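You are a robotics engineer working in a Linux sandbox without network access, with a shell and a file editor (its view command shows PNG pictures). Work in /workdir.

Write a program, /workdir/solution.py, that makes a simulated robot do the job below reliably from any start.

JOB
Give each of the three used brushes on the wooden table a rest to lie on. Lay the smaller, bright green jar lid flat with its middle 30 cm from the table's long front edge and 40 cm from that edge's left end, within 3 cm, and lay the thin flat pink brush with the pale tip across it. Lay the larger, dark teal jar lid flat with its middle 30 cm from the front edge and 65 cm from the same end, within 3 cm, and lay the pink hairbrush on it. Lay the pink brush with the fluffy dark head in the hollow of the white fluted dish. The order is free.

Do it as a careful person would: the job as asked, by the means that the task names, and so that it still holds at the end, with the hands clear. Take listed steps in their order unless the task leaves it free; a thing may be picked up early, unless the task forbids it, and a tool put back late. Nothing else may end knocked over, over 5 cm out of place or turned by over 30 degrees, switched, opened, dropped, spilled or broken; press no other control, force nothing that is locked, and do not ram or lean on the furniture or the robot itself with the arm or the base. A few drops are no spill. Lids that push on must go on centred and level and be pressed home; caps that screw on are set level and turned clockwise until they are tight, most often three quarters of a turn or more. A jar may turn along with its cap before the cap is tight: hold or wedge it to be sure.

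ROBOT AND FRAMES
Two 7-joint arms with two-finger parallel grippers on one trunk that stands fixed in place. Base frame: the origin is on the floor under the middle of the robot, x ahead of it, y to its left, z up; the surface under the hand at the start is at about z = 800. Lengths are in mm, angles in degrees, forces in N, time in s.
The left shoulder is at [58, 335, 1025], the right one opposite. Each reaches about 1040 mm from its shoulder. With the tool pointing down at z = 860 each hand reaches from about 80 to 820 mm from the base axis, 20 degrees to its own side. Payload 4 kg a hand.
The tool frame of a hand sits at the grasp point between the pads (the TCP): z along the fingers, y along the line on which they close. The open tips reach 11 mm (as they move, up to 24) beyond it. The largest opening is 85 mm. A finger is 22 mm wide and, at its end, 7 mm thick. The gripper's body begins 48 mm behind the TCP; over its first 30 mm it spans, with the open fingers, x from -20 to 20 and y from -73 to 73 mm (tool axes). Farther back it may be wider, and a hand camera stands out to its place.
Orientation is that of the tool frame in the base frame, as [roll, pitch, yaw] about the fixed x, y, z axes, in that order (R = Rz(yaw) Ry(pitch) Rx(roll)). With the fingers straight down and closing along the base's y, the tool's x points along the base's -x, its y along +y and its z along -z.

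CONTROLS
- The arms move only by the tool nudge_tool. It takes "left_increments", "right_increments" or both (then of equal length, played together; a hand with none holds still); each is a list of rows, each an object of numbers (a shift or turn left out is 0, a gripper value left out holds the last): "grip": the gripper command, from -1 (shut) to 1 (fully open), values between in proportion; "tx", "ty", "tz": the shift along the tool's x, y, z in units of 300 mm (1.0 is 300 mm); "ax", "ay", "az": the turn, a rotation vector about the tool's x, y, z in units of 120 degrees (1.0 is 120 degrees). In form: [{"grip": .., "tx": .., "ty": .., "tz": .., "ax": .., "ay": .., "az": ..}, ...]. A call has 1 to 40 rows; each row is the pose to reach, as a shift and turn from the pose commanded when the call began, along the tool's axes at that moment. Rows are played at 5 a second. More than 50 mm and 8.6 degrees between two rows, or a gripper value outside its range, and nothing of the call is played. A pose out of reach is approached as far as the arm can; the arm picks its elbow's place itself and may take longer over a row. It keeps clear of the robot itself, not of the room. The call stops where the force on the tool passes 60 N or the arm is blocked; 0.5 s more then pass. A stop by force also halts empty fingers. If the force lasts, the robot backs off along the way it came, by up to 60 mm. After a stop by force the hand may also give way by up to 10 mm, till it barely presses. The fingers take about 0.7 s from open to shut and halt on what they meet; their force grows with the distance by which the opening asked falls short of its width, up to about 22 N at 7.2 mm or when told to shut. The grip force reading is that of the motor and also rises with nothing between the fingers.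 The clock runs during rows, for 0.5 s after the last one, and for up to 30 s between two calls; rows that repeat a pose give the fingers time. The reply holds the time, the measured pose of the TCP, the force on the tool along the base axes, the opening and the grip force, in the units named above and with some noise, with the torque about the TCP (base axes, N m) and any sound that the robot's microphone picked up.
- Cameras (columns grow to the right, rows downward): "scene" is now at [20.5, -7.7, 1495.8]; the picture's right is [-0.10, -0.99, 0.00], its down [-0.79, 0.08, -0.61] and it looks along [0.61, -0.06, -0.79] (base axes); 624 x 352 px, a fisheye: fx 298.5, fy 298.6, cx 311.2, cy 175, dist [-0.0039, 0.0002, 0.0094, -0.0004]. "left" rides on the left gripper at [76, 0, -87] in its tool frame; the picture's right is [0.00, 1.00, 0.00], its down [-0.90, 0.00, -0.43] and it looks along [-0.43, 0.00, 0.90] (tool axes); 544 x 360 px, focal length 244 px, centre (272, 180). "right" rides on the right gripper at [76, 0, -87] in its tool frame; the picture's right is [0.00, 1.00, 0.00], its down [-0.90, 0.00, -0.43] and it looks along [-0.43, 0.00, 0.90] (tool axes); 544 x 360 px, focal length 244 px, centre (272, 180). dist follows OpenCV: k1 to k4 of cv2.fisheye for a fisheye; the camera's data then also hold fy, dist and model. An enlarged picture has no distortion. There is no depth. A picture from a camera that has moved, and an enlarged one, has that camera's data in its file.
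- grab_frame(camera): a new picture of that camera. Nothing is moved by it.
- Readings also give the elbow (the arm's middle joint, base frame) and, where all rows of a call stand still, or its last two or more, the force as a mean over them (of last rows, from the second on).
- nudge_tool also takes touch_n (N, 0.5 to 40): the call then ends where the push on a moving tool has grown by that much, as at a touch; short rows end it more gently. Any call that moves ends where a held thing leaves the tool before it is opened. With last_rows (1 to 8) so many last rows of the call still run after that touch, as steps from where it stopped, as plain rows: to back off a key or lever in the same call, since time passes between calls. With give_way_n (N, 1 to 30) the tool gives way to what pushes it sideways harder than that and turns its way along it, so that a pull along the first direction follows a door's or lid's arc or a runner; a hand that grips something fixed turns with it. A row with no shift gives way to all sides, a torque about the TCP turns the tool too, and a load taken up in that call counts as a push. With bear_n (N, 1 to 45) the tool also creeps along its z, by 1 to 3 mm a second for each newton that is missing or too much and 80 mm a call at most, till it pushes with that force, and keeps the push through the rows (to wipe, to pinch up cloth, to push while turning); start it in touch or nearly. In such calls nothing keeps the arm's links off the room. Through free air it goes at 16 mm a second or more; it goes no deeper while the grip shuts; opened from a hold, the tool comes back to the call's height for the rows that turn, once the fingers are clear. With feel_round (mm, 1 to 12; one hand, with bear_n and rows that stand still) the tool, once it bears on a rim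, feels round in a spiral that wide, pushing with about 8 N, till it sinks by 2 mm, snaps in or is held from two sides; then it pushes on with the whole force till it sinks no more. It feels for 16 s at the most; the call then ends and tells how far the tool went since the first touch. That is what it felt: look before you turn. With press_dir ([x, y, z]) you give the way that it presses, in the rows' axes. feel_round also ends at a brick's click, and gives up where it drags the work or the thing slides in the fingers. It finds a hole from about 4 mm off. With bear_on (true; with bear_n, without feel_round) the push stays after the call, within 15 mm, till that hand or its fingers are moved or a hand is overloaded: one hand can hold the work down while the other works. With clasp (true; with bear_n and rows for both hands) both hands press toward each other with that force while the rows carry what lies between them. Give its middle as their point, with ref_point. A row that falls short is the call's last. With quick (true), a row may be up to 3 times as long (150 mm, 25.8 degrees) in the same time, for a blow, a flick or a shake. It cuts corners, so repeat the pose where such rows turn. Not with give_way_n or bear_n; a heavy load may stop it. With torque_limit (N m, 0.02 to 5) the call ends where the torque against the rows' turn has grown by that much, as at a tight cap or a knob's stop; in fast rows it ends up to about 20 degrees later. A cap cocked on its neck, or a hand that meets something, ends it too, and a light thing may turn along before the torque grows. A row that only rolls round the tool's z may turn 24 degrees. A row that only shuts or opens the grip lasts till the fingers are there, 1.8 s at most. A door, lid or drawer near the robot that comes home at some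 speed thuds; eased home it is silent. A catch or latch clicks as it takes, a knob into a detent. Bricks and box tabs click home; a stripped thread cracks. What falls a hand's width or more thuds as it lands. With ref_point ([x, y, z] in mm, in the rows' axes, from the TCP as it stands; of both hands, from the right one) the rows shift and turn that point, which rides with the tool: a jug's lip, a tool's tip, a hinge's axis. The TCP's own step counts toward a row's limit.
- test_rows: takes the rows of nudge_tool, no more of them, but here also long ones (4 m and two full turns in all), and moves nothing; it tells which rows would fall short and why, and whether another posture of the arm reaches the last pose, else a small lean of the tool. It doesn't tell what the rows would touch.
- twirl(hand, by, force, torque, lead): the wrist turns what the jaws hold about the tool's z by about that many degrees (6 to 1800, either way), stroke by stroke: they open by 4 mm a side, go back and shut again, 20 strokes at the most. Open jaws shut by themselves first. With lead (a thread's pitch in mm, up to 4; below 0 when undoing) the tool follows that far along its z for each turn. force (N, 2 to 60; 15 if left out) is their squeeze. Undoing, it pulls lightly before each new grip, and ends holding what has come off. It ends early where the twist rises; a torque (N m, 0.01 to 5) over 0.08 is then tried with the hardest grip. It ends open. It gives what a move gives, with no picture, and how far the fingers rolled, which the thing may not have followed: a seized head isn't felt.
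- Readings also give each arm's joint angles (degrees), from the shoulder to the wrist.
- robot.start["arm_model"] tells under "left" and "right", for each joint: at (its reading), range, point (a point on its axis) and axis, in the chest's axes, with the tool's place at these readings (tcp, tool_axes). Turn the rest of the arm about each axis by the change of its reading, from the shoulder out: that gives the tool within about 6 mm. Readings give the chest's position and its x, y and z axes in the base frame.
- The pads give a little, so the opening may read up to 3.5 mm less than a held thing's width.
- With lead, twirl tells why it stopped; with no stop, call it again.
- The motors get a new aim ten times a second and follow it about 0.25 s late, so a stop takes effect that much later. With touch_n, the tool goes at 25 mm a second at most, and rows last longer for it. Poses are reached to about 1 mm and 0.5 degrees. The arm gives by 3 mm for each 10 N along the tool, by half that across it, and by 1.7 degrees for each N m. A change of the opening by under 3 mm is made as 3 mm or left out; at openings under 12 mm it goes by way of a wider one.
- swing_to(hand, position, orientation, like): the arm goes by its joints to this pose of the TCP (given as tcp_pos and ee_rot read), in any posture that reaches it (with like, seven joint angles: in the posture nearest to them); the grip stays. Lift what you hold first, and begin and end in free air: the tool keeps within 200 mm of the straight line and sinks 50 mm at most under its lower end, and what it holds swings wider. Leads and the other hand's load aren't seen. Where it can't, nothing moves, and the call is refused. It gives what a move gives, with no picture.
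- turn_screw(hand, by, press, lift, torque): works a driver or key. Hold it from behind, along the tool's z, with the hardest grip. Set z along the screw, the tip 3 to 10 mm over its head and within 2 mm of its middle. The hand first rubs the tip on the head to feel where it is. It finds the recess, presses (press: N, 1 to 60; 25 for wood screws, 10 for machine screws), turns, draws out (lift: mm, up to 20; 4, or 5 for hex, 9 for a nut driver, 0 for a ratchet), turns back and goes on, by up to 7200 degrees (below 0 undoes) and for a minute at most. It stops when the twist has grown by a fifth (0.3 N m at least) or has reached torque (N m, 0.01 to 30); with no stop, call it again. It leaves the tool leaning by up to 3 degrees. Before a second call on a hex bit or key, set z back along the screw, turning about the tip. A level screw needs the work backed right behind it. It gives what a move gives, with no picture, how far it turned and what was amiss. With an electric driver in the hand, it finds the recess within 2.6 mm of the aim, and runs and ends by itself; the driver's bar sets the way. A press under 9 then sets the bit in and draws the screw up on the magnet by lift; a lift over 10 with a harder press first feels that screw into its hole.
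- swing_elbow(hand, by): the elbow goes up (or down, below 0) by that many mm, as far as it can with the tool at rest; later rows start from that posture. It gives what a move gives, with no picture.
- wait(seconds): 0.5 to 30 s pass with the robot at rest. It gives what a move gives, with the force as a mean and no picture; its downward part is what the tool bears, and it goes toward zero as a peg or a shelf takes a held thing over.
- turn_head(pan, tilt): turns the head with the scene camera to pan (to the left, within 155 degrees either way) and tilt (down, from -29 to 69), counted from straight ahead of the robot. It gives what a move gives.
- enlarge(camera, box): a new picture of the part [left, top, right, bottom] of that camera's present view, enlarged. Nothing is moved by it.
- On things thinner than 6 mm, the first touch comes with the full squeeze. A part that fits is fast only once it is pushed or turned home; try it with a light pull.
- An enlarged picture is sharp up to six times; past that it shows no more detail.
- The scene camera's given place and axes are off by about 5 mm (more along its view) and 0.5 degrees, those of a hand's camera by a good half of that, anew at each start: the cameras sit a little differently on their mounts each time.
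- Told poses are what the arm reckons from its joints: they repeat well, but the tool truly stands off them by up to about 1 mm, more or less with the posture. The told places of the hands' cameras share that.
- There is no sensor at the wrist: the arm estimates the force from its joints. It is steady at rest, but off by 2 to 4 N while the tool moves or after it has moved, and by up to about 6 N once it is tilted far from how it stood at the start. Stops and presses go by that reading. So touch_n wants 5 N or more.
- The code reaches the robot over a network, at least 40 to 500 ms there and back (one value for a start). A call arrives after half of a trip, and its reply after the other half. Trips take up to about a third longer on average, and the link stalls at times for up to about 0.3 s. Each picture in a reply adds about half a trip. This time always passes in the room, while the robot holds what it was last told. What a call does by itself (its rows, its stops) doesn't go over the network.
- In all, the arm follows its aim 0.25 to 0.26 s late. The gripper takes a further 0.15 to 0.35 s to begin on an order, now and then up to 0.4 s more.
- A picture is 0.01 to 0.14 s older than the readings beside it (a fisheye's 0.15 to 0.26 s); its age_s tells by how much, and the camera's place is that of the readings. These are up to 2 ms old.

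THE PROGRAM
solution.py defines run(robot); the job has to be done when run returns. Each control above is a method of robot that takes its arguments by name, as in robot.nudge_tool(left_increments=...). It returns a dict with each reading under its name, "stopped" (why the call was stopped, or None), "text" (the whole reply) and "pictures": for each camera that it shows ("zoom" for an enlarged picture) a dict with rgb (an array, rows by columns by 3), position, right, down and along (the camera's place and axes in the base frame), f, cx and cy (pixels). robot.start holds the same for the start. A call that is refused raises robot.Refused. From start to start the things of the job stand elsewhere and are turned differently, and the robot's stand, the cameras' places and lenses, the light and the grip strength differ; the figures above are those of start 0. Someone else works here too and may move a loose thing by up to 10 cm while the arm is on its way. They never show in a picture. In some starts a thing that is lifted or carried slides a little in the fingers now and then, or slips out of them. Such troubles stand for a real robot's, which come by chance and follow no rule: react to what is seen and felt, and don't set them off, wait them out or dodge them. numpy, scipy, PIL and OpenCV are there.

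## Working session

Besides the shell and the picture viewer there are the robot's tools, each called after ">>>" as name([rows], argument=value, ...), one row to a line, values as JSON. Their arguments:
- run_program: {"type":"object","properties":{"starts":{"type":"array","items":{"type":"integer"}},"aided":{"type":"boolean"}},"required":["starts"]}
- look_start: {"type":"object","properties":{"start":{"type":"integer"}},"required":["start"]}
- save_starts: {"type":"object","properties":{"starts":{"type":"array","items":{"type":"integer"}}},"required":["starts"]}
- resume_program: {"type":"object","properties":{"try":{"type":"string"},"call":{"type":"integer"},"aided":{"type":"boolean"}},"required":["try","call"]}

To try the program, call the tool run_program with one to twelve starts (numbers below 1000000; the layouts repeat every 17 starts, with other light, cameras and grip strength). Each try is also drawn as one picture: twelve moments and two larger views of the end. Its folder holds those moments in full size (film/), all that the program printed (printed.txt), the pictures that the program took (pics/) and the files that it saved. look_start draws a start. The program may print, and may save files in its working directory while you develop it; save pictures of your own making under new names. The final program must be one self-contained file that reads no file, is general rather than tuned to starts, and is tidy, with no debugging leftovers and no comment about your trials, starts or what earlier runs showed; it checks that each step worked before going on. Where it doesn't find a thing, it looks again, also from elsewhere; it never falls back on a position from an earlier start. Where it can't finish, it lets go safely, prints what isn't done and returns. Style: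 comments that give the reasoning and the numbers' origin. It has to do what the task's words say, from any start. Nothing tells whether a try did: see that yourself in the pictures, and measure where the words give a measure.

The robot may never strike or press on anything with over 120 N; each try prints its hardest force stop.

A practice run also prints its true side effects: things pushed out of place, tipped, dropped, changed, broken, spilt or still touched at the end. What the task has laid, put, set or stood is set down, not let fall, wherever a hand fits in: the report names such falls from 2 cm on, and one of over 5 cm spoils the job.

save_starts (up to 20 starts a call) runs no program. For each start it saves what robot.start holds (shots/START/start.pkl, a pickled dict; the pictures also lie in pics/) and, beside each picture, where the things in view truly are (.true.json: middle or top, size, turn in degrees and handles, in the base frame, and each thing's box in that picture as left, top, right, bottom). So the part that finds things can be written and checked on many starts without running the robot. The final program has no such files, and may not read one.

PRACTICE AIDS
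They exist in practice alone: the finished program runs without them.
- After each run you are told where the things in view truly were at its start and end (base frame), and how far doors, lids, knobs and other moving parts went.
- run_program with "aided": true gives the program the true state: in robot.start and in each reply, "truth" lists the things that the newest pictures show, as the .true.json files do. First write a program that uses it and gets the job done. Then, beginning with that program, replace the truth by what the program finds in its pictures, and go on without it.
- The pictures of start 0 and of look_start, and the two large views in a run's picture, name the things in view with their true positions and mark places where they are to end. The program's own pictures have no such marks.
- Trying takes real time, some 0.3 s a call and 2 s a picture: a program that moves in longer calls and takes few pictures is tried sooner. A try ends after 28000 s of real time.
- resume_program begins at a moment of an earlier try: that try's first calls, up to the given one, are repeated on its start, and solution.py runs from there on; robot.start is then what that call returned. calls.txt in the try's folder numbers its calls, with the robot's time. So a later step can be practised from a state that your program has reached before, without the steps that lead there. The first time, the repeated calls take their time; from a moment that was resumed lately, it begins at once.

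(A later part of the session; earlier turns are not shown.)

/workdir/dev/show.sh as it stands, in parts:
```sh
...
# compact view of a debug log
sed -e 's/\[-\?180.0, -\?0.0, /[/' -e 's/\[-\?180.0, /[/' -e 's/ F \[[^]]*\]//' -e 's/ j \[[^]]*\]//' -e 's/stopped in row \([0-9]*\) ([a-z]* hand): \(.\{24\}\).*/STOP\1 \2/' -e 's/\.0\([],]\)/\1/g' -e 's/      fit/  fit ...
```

>>> run_program(starts=[0,1,2,3,6,7,8,9,11,16], aided=true)

```text
start 0: the program ran to its end; ended at 249 s after 147 calls; force stops 0; side effects: none; picture: runs/015_start0/film.png
truly, at the start (base frame, mm): lid middle [530.0, 299.0, 805.0], turned -90.0 degrees; wooden table top [835.0, -100.0, 800.0], turned -90.0 degrees; flat mask brush middle [400.0, 249.0, 804.0], turned -90.0 degrees; lid middle [720.0, -251.0, 805.0], turned -90.0 degrees; hairbrush middle [491.0, 49.0, 820.0], turned -90.0 degrees; makeup brush middle [363.0, -43.0, 816.0], turned 93.0 degrees; dish top [495.0, -374.0, 807.0], turned 87.0 degrees; pie dish middle [495.0, -374.0, 822.0], turned 87.0 degrees; comb middle [420.0, 469.0, 802.0], turned 0.0 degrees; clay mask jar middle [776.0, 148.0, 825.0], turned 84.0 degrees
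truly, at the end (base frame, mm): lid middle [621.0, 153.0, 805.0], turned -90.0 degrees; wooden table top [835.0, -100.0, 800.0], turned -90.0 degrees; flat mask brush middle [622.0, 152.0, 813.0], turned -80.0 degrees; lid middle [623.0, -97.0, 805.0], turned -90.0 degrees; hairbrush middle [623.0, -82.0, 829.0], turned -90.0 degrees; makeup brush middle [492.0, -378.0, 813.0], turned -93.0 degrees; dish top [495.0, -374.0, 807.0], turned 87.0 degrees; comb middle [420.0, 469.0, 802.0], turned 0.0 degrees; pie dish middle [495.0, -374.0, 822.0], turned 87.0 degrees
INJECT drop fluffy brush 128 from height 57
Lost the hold on the fluffy brush (the grip changed); taking it up anew.
The fluffy brush is not between the fingers; looking for it again.
Done: both lids are on their spots and each brush is on its rest.

start 1: the program ran to its end; ended at 242 s after 139 calls; force stops 0; side effects: none; picture: runs/015_start1/film.png
truly, at the start (base frame, mm): lid middle [580.0, 214.0, 805.0], turned -90.0 degrees; wooden table top [885.0, -100.0, 800.0], turned -90.0 degrees; flat mask brush middle [457.0, 161.0, 804.0], turned 104.0 degrees; lid middle [770.0, -336.0, 805.0], turned -90.0 degrees; hairbrush middle [541.0, -36.0, 820.0], turned -90.0 degrees; makeup brush middle [430.0, -86.0, 816.0], turned -90.0 degrees; dish top [494.0, -489.0, 807.0], turned -72.0 degrees; pie dish middle [494.0, -489.0, 822.0], turned -72.0 degrees; comb middle [470.0, 384.0, 802.0], turned 0.0 degrees; face cream jar middle [820.0, -84.0, 825.0], turned 174.0 degrees
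truly, at the end (base frame, mm): lid middle [667.0, 151.0, 805.0], turned -90.0 degrees; flat mask brush middle [668.0, 149.0, 813.0], turned 105.0 degrees; lid middle [667.0, -98.0, 805.0], turned -90.0 degrees; hairbrush middle [669.0, -84.0, 829.0], turned -90.0 degrees; makeup brush middle [500.0, -486.0, 817.0], turned -89.0 degrees; dish top [494.0, -489.0, 807.0], turned -72.0 degrees; pie dish middle [494.0, -489.0, 822.0], turned -72.0 degrees; comb middle [470.0, 384.0, 802.0], turned 0.0 degrees
INJECT drop fluffy brush 150 from height 57
Lost the hold on the fluffy brush (the grip changed); taking it up anew.
Done: both lids are on their spots and each brush is on its rest.

start 2: the program ran to its end; ended at 248 s after 143 calls; force stops 0; side effects: none; picture: runs/015_start2/film.png
truly, at the start (base frame, mm): lid middle [495.0, 320.0, 805.0], turned -90.0 degrees; wooden table top [835.0, -50.0, 800.0], turned -90.0 degrees; flat mask brush middle [360.0, 285.0, 804.0], turned 72.0 degrees; lid middle [685.0, -230.0, 805.0], turned -90.0 degrees; hairbrush middle [456.0, 70.0, 820.0], turned -90.0 degrees; makeup brush middle [345.0, 20.0, 816.0], turned -90.0 degrees; dish top [452.0, -355.0, 807.0], turned -142.0 degrees; pie dish middle [452.0, -355.0, 822.0], turned -142.0 degrees; comb middle [385.0, 490.0, 802.0], turned 0.0 degrees; clay mask jar middle [755.0, 150.0, 825.0], turned -90.0 degrees; face cream jar middle [780.0, -25.0, 825.0], turned -34.0 degrees
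truly, at the end (base frame, mm): lid middle [622.0, 202.0, 805.0], turned -91.0 degrees; flat mask brush middle [622.0, 201.0, 813.0], turned 72.0 degrees; lid middle [624.0, -48.0, 805.0], turned -90.0 degrees; hairbrush middle [621.0, -35.0, 829.0], turned -81.0 degrees; makeup brush middle [448.0, -362.0, 818.0], turned 93.0 degrees; dish top [452.0, -355.0, 807.0], turned -142.0 degrees; comb middle [385.0, 490.0, 802.0], turned 0.0 degrees; pie dish middle [452.0, -355.0, 822.0], turned -142.0 degrees
INJECT drop fluffy brush 95 from height 57
Lost the hold on the fluffy brush (the grip changed); taking it up anew.
Done: both lids are on their spots and each brush is on its rest.

start 3: the program ran to its end; ended at 226 s after 138 calls; force stops 0; side effects: none; picture: runs/015_start3/film.png
truly, at the start (base frame, mm): lid middle [530.0, 180.0, 805.0], turned -90.0 degrees; wooden table top [835.0, -100.0, 800.0], turned -90.0 degrees; flat mask brush middle [400.0, 130.0, 804.0], turned -90.0 degrees; lid middle [720.0, -370.0, 805.0], turned -90.0 degrees; hairbrush middle [491.0, -70.0, 820.0], turned -90.0 degrees; makeup brush middle [395.0, -104.0, 816.0], turned -85.0 degrees; dish top [455.0, -448.0, 807.0], turned 80.0 degrees; pie dish middle [455.0, -448.0, 822.0], turned 80.0 degrees; comb middle [420.0, 350.0, 802.0], turned 0.0 degrees; clay mask jar middle [769.0, 15.0, 825.0], turned 95.0 degrees
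truly, at the end (base frame, mm): lid middle [625.0, 151.0, 805.0], turned -90.0 degrees; flat mask brush middle [626.0, 150.0, 813.0], turned -90.0 degrees; lid middle [626.0, -100.0, 805.0], turned -89.0 degrees; hairbrush middle [626.0, -88.0, 829.0], turned -72.0 degrees; makeup brush middle [453.0, -449.0, 823.0], turned -85.0 degrees; dish top [455.0, -448.0, 807.0], turned 80.0 degrees; pie dish middle [455.0, -448.0, 822.0], turned 80.0 degrees; comb middle [420.0, 350.0, 802.0], turned 0.0 degrees
INJECT drop fluffy brush 110 from height 57
Lost the hold on the fluffy brush (the grip changed); taking it up anew.
Done: both lids are on their spots and each brush is on its rest.

start 6: the program ran to its end; ended at 310 s after 152 calls; force stops 0; side effects: none; picture: runs/015_start6/film.png
truly, at the start (base frame, mm): lid middle [480.0, 255.0, 805.0], turned -90.0 degrees; wooden table top [785.0, -150.0, 800.0], turned -90.0 degrees; flat mask brush middle [340.0, 203.0, 804.0], turned -153.0 degrees; lid middle [670.0, -295.0, 805.0], turned -90.0 degrees; hairbrush middle [441.0, 5.0, 820.0], turned -90.0 degrees; makeup brush middle [311.0, -35.0, 816.0], turned -85.0 degrees; dish top [388.0, -403.0, 807.0], turned 84.0 degrees; pie dish middle [388.0, -403.0, 822.0], turned 84.0 degrees; comb middle [370.0, 425.0, 802.0], turned 0.0 degrees; clay mask jar middle [740.0, 85.0, 825.0], turned -90.0 degrees; face cream jar middle [711.0, -51.0, 825.0], turned 101.0 degrees
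truly, at the end (base frame, mm): lid middle [568.0, 100.0, 805.0], turned -90.0 degrees; wooden table top [785.0, -150.0, 800.0], turned -90.0 degrees; flat mask brush middle [571.0, 100.0, 813.0], turned -153.0 degrees; lid middle [569.0, -149.0, 805.0], turned -83.0 degrees; hairbrush middle [569.0, -140.0, 829.0], turned -87.0 degrees; makeup brush middle [389.0, -403.0, 823.0], turned -85.0 degrees; dish top [388.0, -403.0, 807.0], turned 84.0 degrees; comb middle [370.0, 425.0, 802.0], turned 0.0 degrees; pie dish middle [388.0, -403.0, 822.0], turned 84.0 degrees
INJECT drop hairbrush 45 from height 22
Lost the hold on the hairbrush (the grip changed); taking it up anew.
Lost the hold on the flat brush (stopped in row 4 (left hand): the held thing left the tool; the commanded pose is now the measured one); taking it up anew.
Done: both lids are on their spots and each brush is on its rest.

start 7: the program ran to its end; ended at 334 s after 203 calls; force stops 0; side effects: none; picture: runs/015_start7/film.png
truly, at the start (base frame, mm): lid middle [530.0, 212.0, 805.0], turned -90.0 degrees; wooden table top [835.0, -50.0, 800.0], turned -90.0 degrees; flat mask brush middle [398.0, 178.0, 804.0], turned 58.0 degrees; lid middle [720.0, -338.0, 805.0], turned -90.0 degrees; hairbrush middle [491.0, -38.0, 820.0], turned -90.0 degrees; makeup brush middle [380.0, -88.0, 816.0], turned -90.0 degrees; dish top [471.0, -526.0, 807.0], turned -156.0 degrees; pie dish middle [471.0, -526.0, 822.0], turned -156.0 degrees; comb middle [420.0, 382.0, 802.0], turned 0.0 degrees; face cream jar middle [778.0, -89.0, 825.0], turned -140.0 degrees; clay mask jar middle [805.0, 42.0, 825.0], turned 32.0 degrees
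truly, at the end (base frame, mm): lid middle [619.0, 206.0, 805.0], turned -94.0 degrees; wooden table top [835.0, -50.0, 800.0], turned -90.0 degrees; flat mask brush middle [617.0, 205.0, 813.0], turned 58.0 degrees; lid middle [622.0, -48.0, 805.0], turned -83.0 degrees; hairbrush middle [615.0, -59.0, 829.0], turned 54.0 degrees; makeup brush middle [470.0, -528.0, 823.0], turned -90.0 degrees; dish top [471.0, -526.0, 807.0], turned -156.0 degrees; pie dish middle [471.0, -526.0, 822.0], turned -156.0 degrees; comb middle [420.0, 382.0, 802.0], turned 0.0 degrees
INJECT drop hairbrush 55 from height 21
Lost the hold on the hairbrush (the grip changed); taking it up anew.
Lost the hold on the hairbrush (stopped in row 3 (right hand): the held thing left the tool; the commanded pose is now the measured one); taking it up anew.
Done: both lids are on their spots and each brush is on its rest.

start 8: the program ran to its end; ended at 238 s after 141 calls; force stops 0; side effects: none; picture: runs/015_start8/film.png
truly, at the start (base frame, mm): lid middle [530.0, 146.0, 805.0], turned -90.0 degrees; wooden table top [835.0, -150.0, 800.0], turned -90.0 degrees; flat mask brush middle [403.0, 121.0, 804.0], turned 93.0 degrees; lid middle [720.0, -404.0, 805.0], turned -90.0 degrees; hairbrush middle [487.0, -120.0, 820.0], turned -112.0 degrees; makeup brush middle [380.0, -154.0, 816.0], turned -90.0 degrees; dish top [466.0, -579.0, 807.0], turned 62.0 degrees; pie dish middle [466.0, -579.0, 822.0], turned 62.0 degrees; comb middle [420.0, 316.0, 802.0], turned 0.0 degrees
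truly, at the end (base frame, mm): lid middle [616.0, 101.0, 805.0], turned -90.0 degrees; wooden table top [835.0, -150.0, 800.0], turned -90.0 degrees; flat mask brush middle [616.0, 99.0, 813.0], turned 88.0 degrees; lid middle [618.0, -148.0, 805.0], turned -90.0 degrees; hairbrush middle [623.0, -137.0, 829.0], turned -111.0 degrees; makeup brush middle [467.0, -580.0, 823.0], turned -90.0 degrees; dish top [466.0, -579.0, 807.0], turned 62.0 degrees; pie dish middle [466.0, -579.0, 822.0], turned 62.0 degrees; comb middle [420.0, 316.0, 802.0], turned 0.0 degrees
INJECT drop flat brush 42 from height 22
Lost the hold on the flat brush (the grip changed); taking it up anew.
Done: both lids are on their spots and each brush is on its rest.

start 9: the program ran to its end; ended at 208 s after 137 calls; force stops 0; side effects: none; picture: runs/015_start9/film.png
truly, at the start (base frame, mm): lid middle [497.0, 270.0, 805.0], turned -90.0 degrees; wooden table top [835.0, -100.0, 800.0], turned -90.0 degrees; flat mask brush middle [356.0, 231.0, 804.0], turned 112.0 degrees; lid middle [687.0, -280.0, 805.0], turned -90.0 degrees; hairbrush middle [458.0, 20.0, 820.0], turned -90.0 degrees; makeup brush middle [347.0, -30.0, 816.0], turned -90.0 degrees; dish top [432.0, -310.0, 807.0], turned 73.0 degrees; pie dish middle [432.0, -310.0, 822.0], turned 73.0 degrees; face cream jar middle [733.0, -77.0, 825.0], turned -108.0 degrees; clay mask jar middle [739.0, 92.0, 825.0], turned -121.0 degrees; comb middle [387.0, 440.0, 802.0], turned 0.0 degrees
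truly, at the end (base frame, mm): lid middle [622.0, 150.0, 805.0], turned -89.0 degrees; wooden table top [835.0, -100.0, 800.0], turned -90.0 degrees; flat mask brush middle [624.0, 152.0, 813.0], turned -121.0 degrees; lid middle [622.0, -98.0, 805.0], turned -109.0 degrees; hairbrush middle [630.0, -86.0, 829.0], turned -120.0 degrees; makeup brush middle [433.0, -302.0, 823.0], turned -90.0 degrees; dish top [432.0, -310.0, 807.0], turned 73.0 degrees; comb middle [387.0, 440.0, 802.0], turned 0.0 degrees; pie dish middle [432.0, -310.0, 822.0], turned 73.0 degrees
INJECT drop flat brush 55 from height 22
Lost the hold on the flat brush (the grip changed); taking it up anew.
Done: both lids are on their spots and each brush is on its rest.

start 11: the program ran to its end; ended at 238 s after 143 calls; force stops 0; side effects: none; picture: runs/015_start11/film.png
truly, at the start (base frame, mm): lid middle [580.0, 309.0, 805.0], turned -90.0 degrees; wooden table top [885.0, -100.0, 800.0], turned -90.0 degrees; flat mask brush middle [441.0, 255.0, 804.0], turned 156.0 degrees; lid middle [770.0, -241.0, 805.0], turned -90.0 degrees; hairbrush middle [541.0, 59.0, 820.0], turned -90.0 degrees; makeup brush middle [430.0, 9.0, 816.0], turned -90.0 degrees; dish top [559.0, -397.0, 807.0], turned -79.0 degrees; pie dish middle [559.0, -397.0, 822.0], turned -79.0 degrees; comb middle [470.0, 479.0, 802.0], turned 0.0 degrees
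truly, at the end (base frame, mm): lid middle [673.0, 156.0, 805.0], turned -71.0 degrees; wooden table top [885.0, -100.0, 800.0], turned -90.0 degrees; flat mask brush middle [677.0, 155.0, 813.0], turned 136.0 degrees; lid middle [678.0, -94.0, 805.0], turned -90.0 degrees; hairbrush middle [676.0, -79.0, 829.0], turned -90.0 degrees; makeup brush middle [559.0, -393.0, 823.0], turned -89.0 degrees; dish top [559.0, -397.0, 807.0], turned -79.0 degrees; comb middle [470.0, 479.0, 802.0], turned 0.0 degrees; pie dish middle [559.0, -397.0, 822.0], turned -79.0 degrees
INJECT drop fluffy brush 60 from height 56
Lost the hold on the fluffy brush (the grip changed); taking it up anew.
Done: both lids are on their spots and each brush is on its rest.

start 16: the program ran to its end; ended at 272 s after 145 calls; force stops 0; side effects: none; picture: runs/015_start16/film.png
truly, at the start (base frame, mm): lid middle [580.0, 173.0, 805.0], turned -90.0 degrees; flat mask brush middle [450.0, 123.0, 804.0], turned -90.0 degrees; lid middle [770.0, -377.0, 805.0], turned -90.0 degrees; hairbrush middle [544.0, -145.0, 820.0], turned 108.0 degrees; makeup brush middle [430.0, -127.0, 816.0], turned -90.0 degrees; dish top [525.0, -493.0, 807.0], turned -158.0 degrees; pie dish middle [525.0, -493.0, 822.0], turned -158.0 degrees; comb middle [470.0, 343.0, 802.0], turned 0.0 degrees
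truly, at the end (base frame, mm): lid middle [671.0, 104.0, 805.0], turned -90.0 degrees; flat mask brush middle [671.0, 103.0, 813.0], turned -90.0 degrees; lid middle [673.0, -145.0, 805.0], turned -90.0 degrees; hairbrush middle [678.0, -159.0, 829.0], turned 108.0 degrees; makeup brush middle [525.0, -492.0, 823.0], turned -45.0 degrees; dish top [525.0, -493.0, 807.0], turned -158.0 degrees; pie dish middle [525.0, -493.0, 822.0], turned -158.0 degrees; comb middle [470.0, 343.0, 802.0], turned 0.0 degrees
INJECT drop fluffy brush 90 from height 57
Lost the hold on the fluffy brush (the grip changed); taking it up anew.
Done: both lids are on their spots and each brush is on its rest.
```

```bash
cd /workdir && f(){ awk '/INJECT/{f=1} f' runs/015_start$1/debug.txt | sed -e 's/ F \[[^]]*\]//' -e 's/ j \[[^]]*\]//' -e 's/\[-\?180.0, -\?0.0, /[/' -e 's/\.0\([],]\)/\1/g' -e 's/stopped in row \([0-9]*\) ([a-z]* hand): \(.\{14\}\).*/STOP\1 \2/' | cut -c1-130 ; }; for s in 0 1 2 3 11 16; do echo == $s; f $s | grep -B2 -A4 -E "right [0-9]+ 15 " | grep -E "makeup|right" | head -9; done; echo; f 0 | head -42
```

```text
== 0
97 t172 right 16 7 [495.1, -365.5, 839.1] [86] w 14.0 21.6 
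        truth makeup brush[493, -377, 817, -93, 161]
98 t175 right 13 15 [495.5, -365.4, 835] [86] w 14.0 21.7 STOP10 the force on t
        truth makeup brush[493, -377, 813, -93, 160]
99 t177 right 10 15 [495.5, -365.2, 835] [86] w 14.0 21.9 STOP7 the force on t
100 t178 right 2  [494.5, -366.3, 834.8] [86] w 43.6 0.0 
        truth makeup brush[492, -378, 813, -93, 160]
101 t180 right 5  [495, -366.1, 899.8] [86] w 43.6 0.0 
102 t182 right 2  [495, -366.1, 900.3] [86] w 85.1 0.0 
== 1
90 t162 right 15 7 [495, -480.5, 857.6] [-85] w 14.0 41.8 STOP12 the force on t
        truth makeup brush[501, -486, 839, -90, 106]
91 t165 right 13 15 [496.4, -480.9, 842.4] [-85] w 14.0 42.0 
        truth makeup brush[502, -486, 823, -89, 106]
92 t168 right 15 15 [496, -481.2, 836] [-85] w 14.0 41.5 STOP12 the force on t
        truth makeup brush[501, -487, 817, -89, 106]
93 t171 right 11 15 [495, -480.7, 835.8] [-85] w 14.0 41.7 STOP8 the force on t
        truth makeup brush[500, -486, 817, -89, 106]
94 t172 right 2  [494.2, -479.9, 836] [-85] w 44.5 0.1 
== 2
93 t169 right 20 7 [456.4, -390.8, 838.8] [97] w 13.7 24.2 
        truth makeup brush[448, -362, 819, 93, 93]
94 t171 right 13 15 [457.2, -390.6, 836.4] [97] w 13.7 24.0 STOP9 the force on t
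        truth makeup brush[449, -362, 818, 93, 90]
95 t173 right 11 15 [457.3, -390.7, 836.4] [97] w 13.7 24.0 STOP6 the force on t
96 t175 right 2  [456.3, -390.8, 836.3] [97] w 44.4 0.2 
        truth makeup brush[448, -362, 818, 93, 90]
97 t177 right 5  [456.6, -390.8, 900.1] [97] w 44.4 0.1 
98 t178 right 2  [456.1, -390.6, 899.7] [97] w 85.2 0.1 
== 3
91 t156 right 18 7 [450.3, -417.3, 838.3] [-85] w 13.1 26.7 
        truth makeup brush[453, -449, 826, -84, 3]
92 t158 right 12 15 [450.5, -417.5, 834.2] [-85] w 13.1 27.1 STOP9 the force on t
        truth makeup brush[453, -449, 823, -85, 0]
93 t160 right 2  [450.5, -417.6, 834.1] [-85] w 44.0 0.0 
94 t162 right 5  [450, -417.7, 900.2] [-85] w 44.0 0.1 
95 t163 right 2  [450.5, -417.6, 899.6] [-85] w 85.1 0.0 
== 11
92 t160 right 15 7 [559, -391.4, 839.1] [-89] w 14.1 35.5 
        truth makeup brush[559, -393, 827, -89, 4]
93 t163 right 13 15 [558.9, -390.8, 835.1] [-89] w 14.1 36.3 STOP10 the force on t
        truth makeup brush[559, -393, 823, -89, 0]
94 t165 right 10 15 [559.1, -391, 835.1] [-89] w 14.1 36.0 STOP7 the force on t
95 t166 right 2  [559.2, -390.9, 835.1] [-89] w 44.5 0.1 
96 t168 right 5  [559, -391.7, 899.5] [-89] w 44.5 0.1 
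97 t170 right 2  [558.8, -390.7, 900] [-89] w 84.8 0.0 
98 grab_frame right
== 16
98 t193 right 18 7 [484.4, -452.6, 837.8] [-45] w 12.9 26.6 
        truth makeup brush[525, -493, 827, -44, 3]
99 t196 right 12 15 [484.4, -452.8, 831.5] [-45] w 12.9 27.0 STOP12 the force on t
        truth makeup brush[525, -492, 823, -45, 1]
100 t198 right 2  [484.6, -452.9, 831.5] [-45] w 44.5 0.1 
        truth makeup brush[525, -492, 823, -45, 0]
101 t200 right 5  [484.7, -452.6, 899.4] [-45] w 44.5 0.0 

>>> INJECT drop fluffy brush 128 from height 57
75 t138 right 2  [446.6, -253.1, 883.2] [92] w 85.1 0.0 
        truth makeup brush[492, -295, 835, -93, 158]
76 wait {'seconds': 0.5}
>>> Lost the hold on the fluffy brush (the grip changed); taking it up anew.
77 t141 right 2  [446.7, -253.1, 883.2] [92] w 44.5 0.1 
78 t142 right 2  [447.4, -253.7, 901] [92] w 44.5 0.2 
79 t144 right 2  [446.4, -253.1, 898.8] [92] w 84.8 0.1 
80 grab_frame right
      fit dish reach 160 h 0 s 0.00 [495.8, -375, 0] moved 3 q 0.86 seen 0.32
      fit fluffy brush reach 160 h 31 s -0.25 [492.8, -292.8, 263.5] moved 61 q 0.62 seen 0.98
81 t146 right 3  [493.1, -293.1, 900] [83] w 84.8 0.0 
82 grab_frame right
      fit fluffy brush reach 160 h 31 s -0.25 [494.4, -293.6, 267.5] moved 2 q 0.69 seen 1.00
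83 t149 right 2  [493.7, -293, 900.3] [87] w 43.6 0.0 
84 t152 right 10 7 [494, -293.4, 857] [88] w 43.6 0.0 
85 grab_frame right
      fit fluffy brush reach 160 h 32 s -0.27 [493.6, -285.6, 265.2] moved 8 q 0.63 seen 0.96
>>> The fluffy brush is not between the fingers; looking for it again.
86 t154 right 4  [494.3, -293.5, 900.4] [88] w 43.6 0.1 
87 t155 right 2  [493.4, -286.1, 899.9] [85] w 85.1 0.0 
88 grab_frame right
      fit fluffy brush reach 160 h 32 s -0.27 [493.8, -285.8, 266] moved 0 q 0.65 seen 1.00
89 t157 right 2  [494.1, -285.7, 899.6] [86] w 44.5 0.0 
90 t160 right 10 7 [493.6, -286.2, 858.2] [86] w 44.5 0.0 
91 t162 right 2  [493.7, -286.2, 858.4] [86] w 14.0 21.8 
        truth makeup brush[492, -295, 836, -93, 157]
92 t164 right 5  [493.7, -286.1, 907.4] [86] w 14.0 22.2 
        truth makeup brush[492, -296, 884, -93, 157]
93 t165 right 4  [494.5, -330.7, 907.8] [86] w 14.0 21.6 
        truth makeup brush[492, -340, 885, -93, 157]
94 t166 right 4  [495.5, -374.1, 906.6] [86] w 14.0 21.7 
        truth makeup brush[494, -384, 883, -93, 157]
95 grab_frame right
      fit fluffy brush reach 30 h 81 s 0.00 [495.5, -383.1, 266] moved 9 q 0.76 seen 0.43
      fit dish reach 160 h 0 s 0.00 [494.2, -374.5, 0] moved 2 q 0.74 seen 0.49
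96 t168 right 2  [495.4, -365.7, 908.1] [86] w 14.0 21.9 
        truth makeup brush[493, -375, 885, -93, 157]
97 t172 right 16 7 [495.1, -365.5, 839.1] [86] w 14.0 21.6 
        truth makeup brush[493, -377, 817, -93, 161]
98 t175 right 13 15 [495.5, -365.4, 835] [86] w 14.0 21.7 STOP10 the force on t
        truth makeup brush[493, -377, 813, -93, 160]
```

```bash
cd /workdir && f(){ awk '/INJECT/{f=1} f' runs/015_start$1/debug.txt | sed -e 's/ F \[[^]]*\]//' -e 's/ j \[[^]]*\]//' -e 's/\[-\?180.0, -\?0.0, /[/' -e 's/\.0\([],]\)/\1/g' -e 's/stopped in row \([0-9]*\) ([a-z]* hand): \(.\{14\}\).*/STOP\1 \2/' | cut -c1-130 ; }; echo == 7; f 7 | grep -v "^[0-9]* grab" | head -125
```

```text
== 7
>>> INJECT drop hairbrush 55 from height 21
53 t105 right 2  [565.6, -56.9, 841.2] [-180] w 85.3 0.1 
        truth hairbrush[544, -58, 827, 0, 5]
54 wait {'seconds': 0.5}
>>> Lost the hold on the hairbrush (the grip changed); taking it up anew.
55 t108 right 2  [565.6, -56.9, 841.2] [-180] w 85.3 0.0 
56 t109 right 4  [565.7, -56.6, 900.4] [-180] w 85.3 0.1 
57 t110 right 2  [565.7, -56.6, 900.3] [-180] w 85.3 0.0 
      fit teal lid reach 160 h 0 s 0.00 [618.6, -48.1, -0.1] moved 2 q 0.13 seen 1.00
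      fit hairbrush reach 160 h 6 s 0.08 [544.4, -56, 360] moved 1 q 0.83 seen 0.91
59 t115 right 21  [619.8, -47.9, 1020.1] [27] w 85.3 0.0 
      fit teal lid reach 160 h 0 s 0.00 [622.6, -48.6, -0.1] moved 2 q 0.21 seen 1.00
      fit hairbrush reach 20 h 6 s 0.08 [546.1, -55.2, 360.3] moved 2 q 0.86 seen 1.00
61 t118 right 5  [568.2, -55.4, 899.5] [0] w 85.3 0.0 
      fit hairbrush reach 160 h 6 s 0.08 [545.1, -56.5, 360.3] moved 2 q 0.86 seen 1.00
63 t120 right 2  [567.2, -56.5, 900.7] [0] w 85.3 0.0 
64 t124 right 16 7 [567.3, -56.3, 827.3] [0] w 85.3 0.2 
      fit hairbrush reach 160 h 6 s 0.08 [544.6, -56.7, 359.9] moved 1 q 0.76 seen 0.78
66 t126 right 2  [567.3, -56.3, 827.4] [0] w 62.6 32.4 
        truth hairbrush[544, -58, 827, 1, 6]
67 t128 right 3  [567.1, -56.7, 852.3] [0] w 51.5 0.1 STOP3 the held thing
        truth lid[622, -44, 805, -86, 0]
        truth hairbrush[548, -56, 827, -1, 4]
>>> Lost the hold on the hairbrush (STOP3 the held thing
68 t130 right 2  [567.3, -56.7, 852.3] [0] w 85.3 0.0 
        truth lid[627, -33, 805, -62, 0]
        truth hairbrush[579, -91, 827, 54, 5]
69 t131 right 4  [567, -56.4, 899.8] [0] w 85.3 0.2 
70 t132 right 2  [567, -56.4, 899.8] [0] w 85.3 0.0 
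      fit teal lid reach 160 h 0 s 0.00 [626.6, -34.3, -0.1] moved 15 q 0.15 seen 1.00
      fit hairbrush reach 160 h 7 s 0.09 [580.4, -90.4, 53.8] moved 49 q 0.86 seen 0.92
72 t134 right 5  [623, -49.8, 1020.9] [27] w 85.3 0.0 
      fit teal lid reach 160 h 0 s 0.00 [626.6, -34.3, -0.1] moved 15 q 0.13 seen 1.00
      fit hairbrush reach 20 h 7 s 0.09 [581.4, -88.6, 53.6] moved 2 q 0.88 seen 1.00
74 t138 right 14  [622.7, -48.5, 898.9] [127] w 85.3 0.0 
      fit teal lid reach 160 h 0 s 0.00 [622.6, -48.6, -0.1] moved 0 q 0.00 seen 1.00
      fit hairbrush reach 20 h 7 s 0.09 [578.9, -88.9, 54.4] moved 3 q 0.76 seen 1.00
76 t142 right 14  [622.5, -49.1, 899.9] [27] w 85.3 0.1 
77 t146 right 14  [623, -48.8, 899.7] [-73] w 85.3 0.0 
      fit teal lid reach 160 h 0 s 0.00 [626.1, -34.3, -0.1] moved 15 q 0.20 seen 1.00
      fit hairbrush reach 20 h 6 s 0.08 [578.9, -91.4, 53.6] moved 2 q 0.77 seen 1.00
79 t149 right 8  [591.3, -73.4, 901.2] [-126] w 85.3 0.0 
      fit hairbrush reach 160 h 6 s 0.08 [578.4, -90.4, 54] moved 1 q 0.87 seen 0.91
81 t151 right 2  [591.4, -72.3, 899.7] [-126] w 85.3 0.2 
82 t155 right 16 7 [591.4, -72.8, 827.2] [-126] w 85.3 0.1 
      fit hairbrush reach 160 h 6 s 0.08 [579.6, -89.1, 53.5] moved 2 q 0.83 seen 0.58
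84 t158 right 2  [591.6, -72.6, 828.1] [-126] w 62.3 32.5 
        truth lid[627, -33, 805, -63, 0]
        truth hairbrush[578, -91, 827, 54, 5]
85 t159 right 3  [591, -72.8, 852.2] [-126] w 62.3 32.3 
        truth hairbrush[578, -91, 851, 54, 5]
86 t160 right 4  [555.8, -109.8, 853.1] [-126] w 62.3 33.0 
        truth hairbrush[542, -128, 852, 54, 5]
87 t162 right 4  [518.6, -148.1, 852.4] [-126] w 62.3 32.3 
        truth hairbrush[505, -166, 851, 54, 5]
88 t163 right 3 8 [519.3, -147.8, 842.8] [-126] w 62.3 32.3 
        truth hairbrush[506, -166, 841, 54, 5]
89 t164 right 4  [482.3, -185.4, 843.9] [-126] w 62.3 31.8 
        truth hairbrush[469, -204, 843, 54, 5]
      fit hairbrush reach 30 h 24 s 0.00 [468.8, -202.6, 54.3] moved 1 q 0.89 seen 0.36
91 t166 right 2  [483.5, -185.7, 843.3] [-126] w 62.3 32.4 
        truth hairbrush[470, -204, 842, 54, 5]
92 t168 right 5 7 [483.1, -186.3, 824.7] [-126] w 62.3 32.4 
        truth hairbrush[470, -204, 824, 54, 4]
93 t170 right 7 5 [483.7, -185.3, 819.2] [-126] w 62.3 31.8 STOP7 the force on t
        truth hairbrush[471, -203, 820, 55, 3]
94 t171 right 2  [483.7, -185.3, 819.2] [-126] w 85.0 0.0 
95 t173 right 6  [483.7, -184.6, 900.6] [-126] w 85.3 0.1 
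96 t174 right 2  [483.6, -185.8, 899.3] [-126] w 85.0 0.1 
      fit hairbrush reach 160 h 0 s 0.00 [469.7, -202.4, 54.3] moved 1 q 0.85 seen 0.91
      fit fluffy brush reach 20 h 0 s 0.00 [380, -85, 270.4] moved 1 q 0.80 seen 1.00
98 t178 right 10  [626.2, -34.4, 898.8] [-62] w 85.0 0.0 
      fit teal lid reach 160 h 0 s 0.00 [627.1, -32.8, -0.1] moved 2 q 0.99 seen 1.00
100 t179 right 2  [627, -33.1, 899.9] [-62] w 85.0 0.1 
101 t184 right 18 7 [627.5, -32.4, 817.1] [-62] w 85.0 0.2 
      fit teal lid reach 160 h 0 s 0.00 [627.1, -32.3, -0.1] moved 0 q 0.98 seen 1.00
103 t186 right 2  [627.9, -33.1, 817.6] [-62] w 72.0 32.5 
        truth lid[628, -33, 805, -63, 0]
104 t187 right 2  [628, -32.9, 829.5] [-62] w 72.0 32.2 
        truth lid[628, -33, 818, -63, 0]
105 t189 right 4  [620.6, -47.6, 829.2] [-82] w 72.0 32.4 
        truth lid[621, -48, 817, -83, 0]
      fit teal lid reach 30 h 12 s 0.00 [620.4, -46.6, -19.9] moved 1 q 0.98 seen 0.73
107 t190 right 2  [621.5, -48.8, 829.2] [-82] w 72.0 32.8 
        truth lid[622, -49, 817, -83, 1]
108 t191 right 3 7 [621.7, -49.2, 821.4] [-82] w 72.0 33.1 
        truth lid[622, -49, 810, -83, 1]
109 t194 right 7 5 [621.9, -48.4, 816.5] [-82] w 72.0 32.8 STOP7 the force on t
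        truth lid[622, -48, 805, -83, 0]
110 t195 right 2  [622, -48.4, 816.5] [-82] w 85.0 0.0 
111 t197 right 6  [621.8, -48, 900.3] [-82] w 85.0 0.1 
112 t198 right 2  [621.9, -49.1, 900.2] [-82] w 85.0 0.1 
      fit teal lid reach 160 h 0 s 0.00 [621.3, -48.4, -19.9] moved 1 q 1.00 seen 1.00
114 t201 right 7  [482.6, -184.8, 900.6] [-126] w 85.0 0.1 
      fit hairbrush reach 160 h 0 s 0.00 [469.7, -202.7, 54.3] moved 0 q 0.86 seen 0.91
      fit teal lid reach 20 h 0 s 0.00 [618.5, -50.9, -19.9] moved 4 q 0.89 seen 0.56
      fit fluffy brush reach 20 h 0 s 0.00 [379.8, -84.8, 270.1] moved 0 q 0.80 seen 1.00
116 t202 right 2  [482.7, -184.6, 899] [-126] w 85.0 0.0 
117 t206 right 17 7 [482.1, -184.5, 820.3] [-126] w 85.0 0.2 
      fit hairbrush reach 160 h 0 s 0.00 [470.2, -202.7, 54.2] moved 0 q 0.78 seen 0.63
119 t209 right 2  [482.3, -184.3, 820.8] [-126] w 62.3 32.5 
        truth hairbrush[470, -202, 820, 55, 1]
120 t211 right 3  [482.8, -184.4, 840.9] [-126] w 62.3 32.7 
        truth hairbrush[470, -202, 840, 55, 1]
121 t212 right 4  [517.2, -149.3, 841.6] [-126] w 62.3 32.7 
        truth hairbrush[505, -167, 841, 55, 1]
122 t214 right 4  [553, -114.5, 841.6] [-126] w 62.3 33.0 
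        truth hairbrush[540, -132, 841, 55, 1]
123 t215 right 4  [587.3, -79.2, 840.8] [-126] w 61.2 28.9 
        truth hairbrush[577, -94, 840, 54, 1]
124 t216 right 4  [622.6, -44.6, 842.3] [-126] w 61.2 29.3 
        truth hairbrush[612, -59, 841, 54, 1]
      fit hairbrush reach 30 h 22 s 0.00 [611.3, -59.2, 54.5] moved 4 q 0.89 seen 0.35
      fit teal lid reach 160 h 0 s 0.00 [621, -47.9, -19.9] moved 4 q 0.42 seen 0.83
126 t218 right 2  [624.3, -44.4, 841.2] [-126] w 61.2 29.3 
        truth hairbrush[614, -59, 840, 54, 1]
127 t219 right 3 7 [624.4, -44.4, 834.6] [-126] w 61.2 29.2 
        truth hairbrush[614, -59, 834, 54, 1]
128 t221 right 14 5 [624.5, -44.2, 829.8] [-126] w 61.2 29.3 STOP7 the force on t
        truth hairbrush[614, -59, 829, 54, 0]
129 t223 right 2  [624.5, -44.1, 829.8] [-126] w 85.0 0.0 
        truth hairbrush[615, -59, 829, 54, 3]
130 t224 right 5  [623.8, -44, 900.2] [-126] w 85.0 0.0 
131 t225 right 2  [624.9, -44.4, 899.8] [-126] w 85.0 0.1 
      fit teal lid reach 160 h 0 s 0.00 [621.3, -48.1, -19.9] moved 0 q 0.40 seen 1.00
```

```bash
cd /workdir && for f in runs/0{09,1}*_start*/debug.txt; do awk -v F=$f '/INJECT/{inj=1} /Lost the hold/{ if(inj){inj=0} else {print "==",F; print prev; print; n=9} ; next} n>0 && /^[0-9]+ t|fit|truth/{print; n--} /^[0-9]+ t/{prev=$0}' $f; done 2>/dev/null | sed -e 's/ j \[[^]]*\]//' -e 's/\[-\?180.0, -\?0.0, /[/' -e 's/\.0\([],]\)/\1/g' -e 's/stopped in row \([0-9]*\) ([a-z]* hand): \(.\{14\}\).*/STOP\1 \2/' | cut -c1-120 | grep -E "==|STOP|Lost|fit.*160|truth| w [0-9.]+ [1-9]" | head -90
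```

```text
== runs/010_start15/debug.txt
35 t63 right 3  [489.9, -33.5, 841.5] [90] F [-0.8, 0.9, 1.2] w 51.2 0.0 STOP3 the held thing
>>> Lost the hold on the hairbrush (STOP3 the held thing
      fit teal lid reach 160 h 0 [619.3, -45.4, -19.7] moved 1 q 0.94 seen 1.00
      fit hairbrush reach 160 h 0 [456.3, -22.3, 274] moved 35 q 0.83 seen 0.92
      fit hairbrush reach 160 h 0 [456.6, -22.3, 274.2] moved 0 q 0.87 seen 0.89
== runs/010_start15/debug.txt
46 t80 right 4  [457.8, -44.4, 862.8] [94] F [0.4, 1.1, -0.1] w 51.2 1.3 STOP4 the held thing
>>> Lost the hold on the hairbrush (STOP4 the held thing
      fit teal lid reach 160 h 0 [619.8, -44.9, -19.7] moved 0 q 0.90 seen 1.00
      fit hairbrush reach 160 h 0 [462.4, -24.7, 280.2] moved 7 q 0.86 seen 0.90
      fit hairbrush reach 160 h 0 [462.4, -24.5, 279.7] moved 0 q 0.86 seen 0.89
== runs/011_start101/debug.txt
88 t148 left 4  [624.7, 138.4, 829.1] [-62] F [-0.8, -0.2, 0.8] w 60.5 0.1 STOP4 the held thing
>>> Lost the hold on the green lid (STOP4 the held thing
      fit green lid reach 160 h 0 [607.7, 163.6, 0] moved 30 q 0.99 seen 1.00
      fit green lid reach 160 h 0 [607.4, 163.6, 0] moved 0 q 1.00 seen 1.00
== runs/012_start120/debug.txt
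58 t100 right 4  [641.3, -69.7, 842] [91] F [-0.6, -0.1, -1.6] w 48.1 2.5 STOP4 the held thing
>>> Lost the hold on the hairbrush (STOP4 the held thing
      fit teal lid reach 160 h 0 [694.1, -100.7, 0] moved 20 q 0.98 seen 0.90
      fit hairbrush reach 160 h 0 [620.4, -59, 264.2] moved 23 q 0.83 seen 0.92
      fit hairbrush reach 160 h 0 [620.9, -59.5, 264.2] moved 1 q 0.81 seen 1.00
== runs/013_start6/debug.txt
107 t219 left 4  [567.4, 101.9, 829] [-56] F [1.8, 0.4, 0.8] w 56.8 1.8 STOP4 the held thing
>>> Lost the hold on the green lid (STOP4 the held thing
        truth lid[542, 140, 805, -93, 0]
      fit green lid reach 160 h 0 [540.9, 139.6, 0] moved 46 q 0.96 seen 1.00
      fit green lid reach 160 h 0 [540.9, 139.9, 0] moved 0 q 0.99 seen 1.00
== runs/014_start16/debug.txt
>>> Lost the hold on the flat brush (the grip changed); taking it up anew.
      fit green lid reach 160 h 0 [670.2, 103, -0] moved 1 q 0.96 seen 1.00
      fit flat brush reach 160 h 0 [557.4, 114.1, 268] moved 3 q 0.98 seen 1.00
      fit flat brush reach 160 h 0 [557.6, 114.1, 268.2] moved 0 q 0.99 seen 1.00
== runs/014_start6/debug.txt
217 t446 left 4  [429.2, 162.6, 838.1] [24] F [2.5, 1.9, -1.1] w 0.0 32.7 STOP4 the held thing
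>>> Lost the hold on the flat brush (STOP4 the held thing
      fit green lid reach 160 h 0 [566.9, 101.9, 0.1] moved 1 q 0.92 seen 0.54
      fit flat brush reach 160 h 0 [420, 169.8, 199.8] moved 12 q 0.76 seen 1.00
      fit flat brush reach 160 h 0 [420.4, 169.6, 200.4] moved 1 q 0.75 seen 1.00
== runs/014_start7/debug.txt
64 t110 right 3  [553, -13.2, 847.3] [99] F [-0.2, 1, 0.8] w 0.0 23.3 STOP3 the held thing
>>> Lost the hold on the hairbrush (STOP3 the held thing
      fit teal lid reach 160 h 0 [627.9, -45.8, -0.4] moved 0 q 0.99 seen 0.79
      fit hairbrush reach 160 h 0 [556.5, -40.9, 278.6] moved 3 q 0.79 seen 1.00
      fit hairbrush reach 160 h 0 [556.5, -40.7, 278.9] moved 0 q 0.79 seen 1.00
== runs/015_start6/debug.txt
125 t262 left 4  [474.8, 141.3, 838] [28] F [1.5, 2.7, 1.6] w 0.0 36.0 STOP4 the held thing
>>> Lost the hold on the flat brush (STOP4 the held thing
      fit green lid reach 160 h 0 s 0.00 [567, 101, -0.3] moved 1 q 1.00 seen 1.00
      fit flat brush reach 160 h 0 s 0.00 [449.8, 149, 206] moved 26 q 0.79 seen 1.00
      fit flat brush reach 160 h 0 s 0.00 [449.8, 148.8, 206.5] moved 0 q 0.82 seen 1.00
== runs/015_start7/debug.txt
67 t128 right 3  [567.1, -56.7, 852.3] [0] F [0.5, 1.2, 1.8] w 51.5 0.1 STOP3 the held thing
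>>> Lost the hold on the hairbrush (STOP3 the held thing
        truth lid[627, -33, 805, -62, 0]
        truth hairbrush[579, -91, 827, 54, 5]
      fit teal lid reach 160 h 0 s 0.00 [626.6, -34.3, -0.1] moved 15 q 0.15 seen 1.00
      fit hairbrush reach 160 h 7 s 0.09 [580.4, -90.4, 53.8] moved 49 q 0.86 seen 0.92
      fit teal lid reach 160 h 0 s 0.00 [626.6, -34.3, -0.1] moved 15 q 0.13 seen 1.00
```

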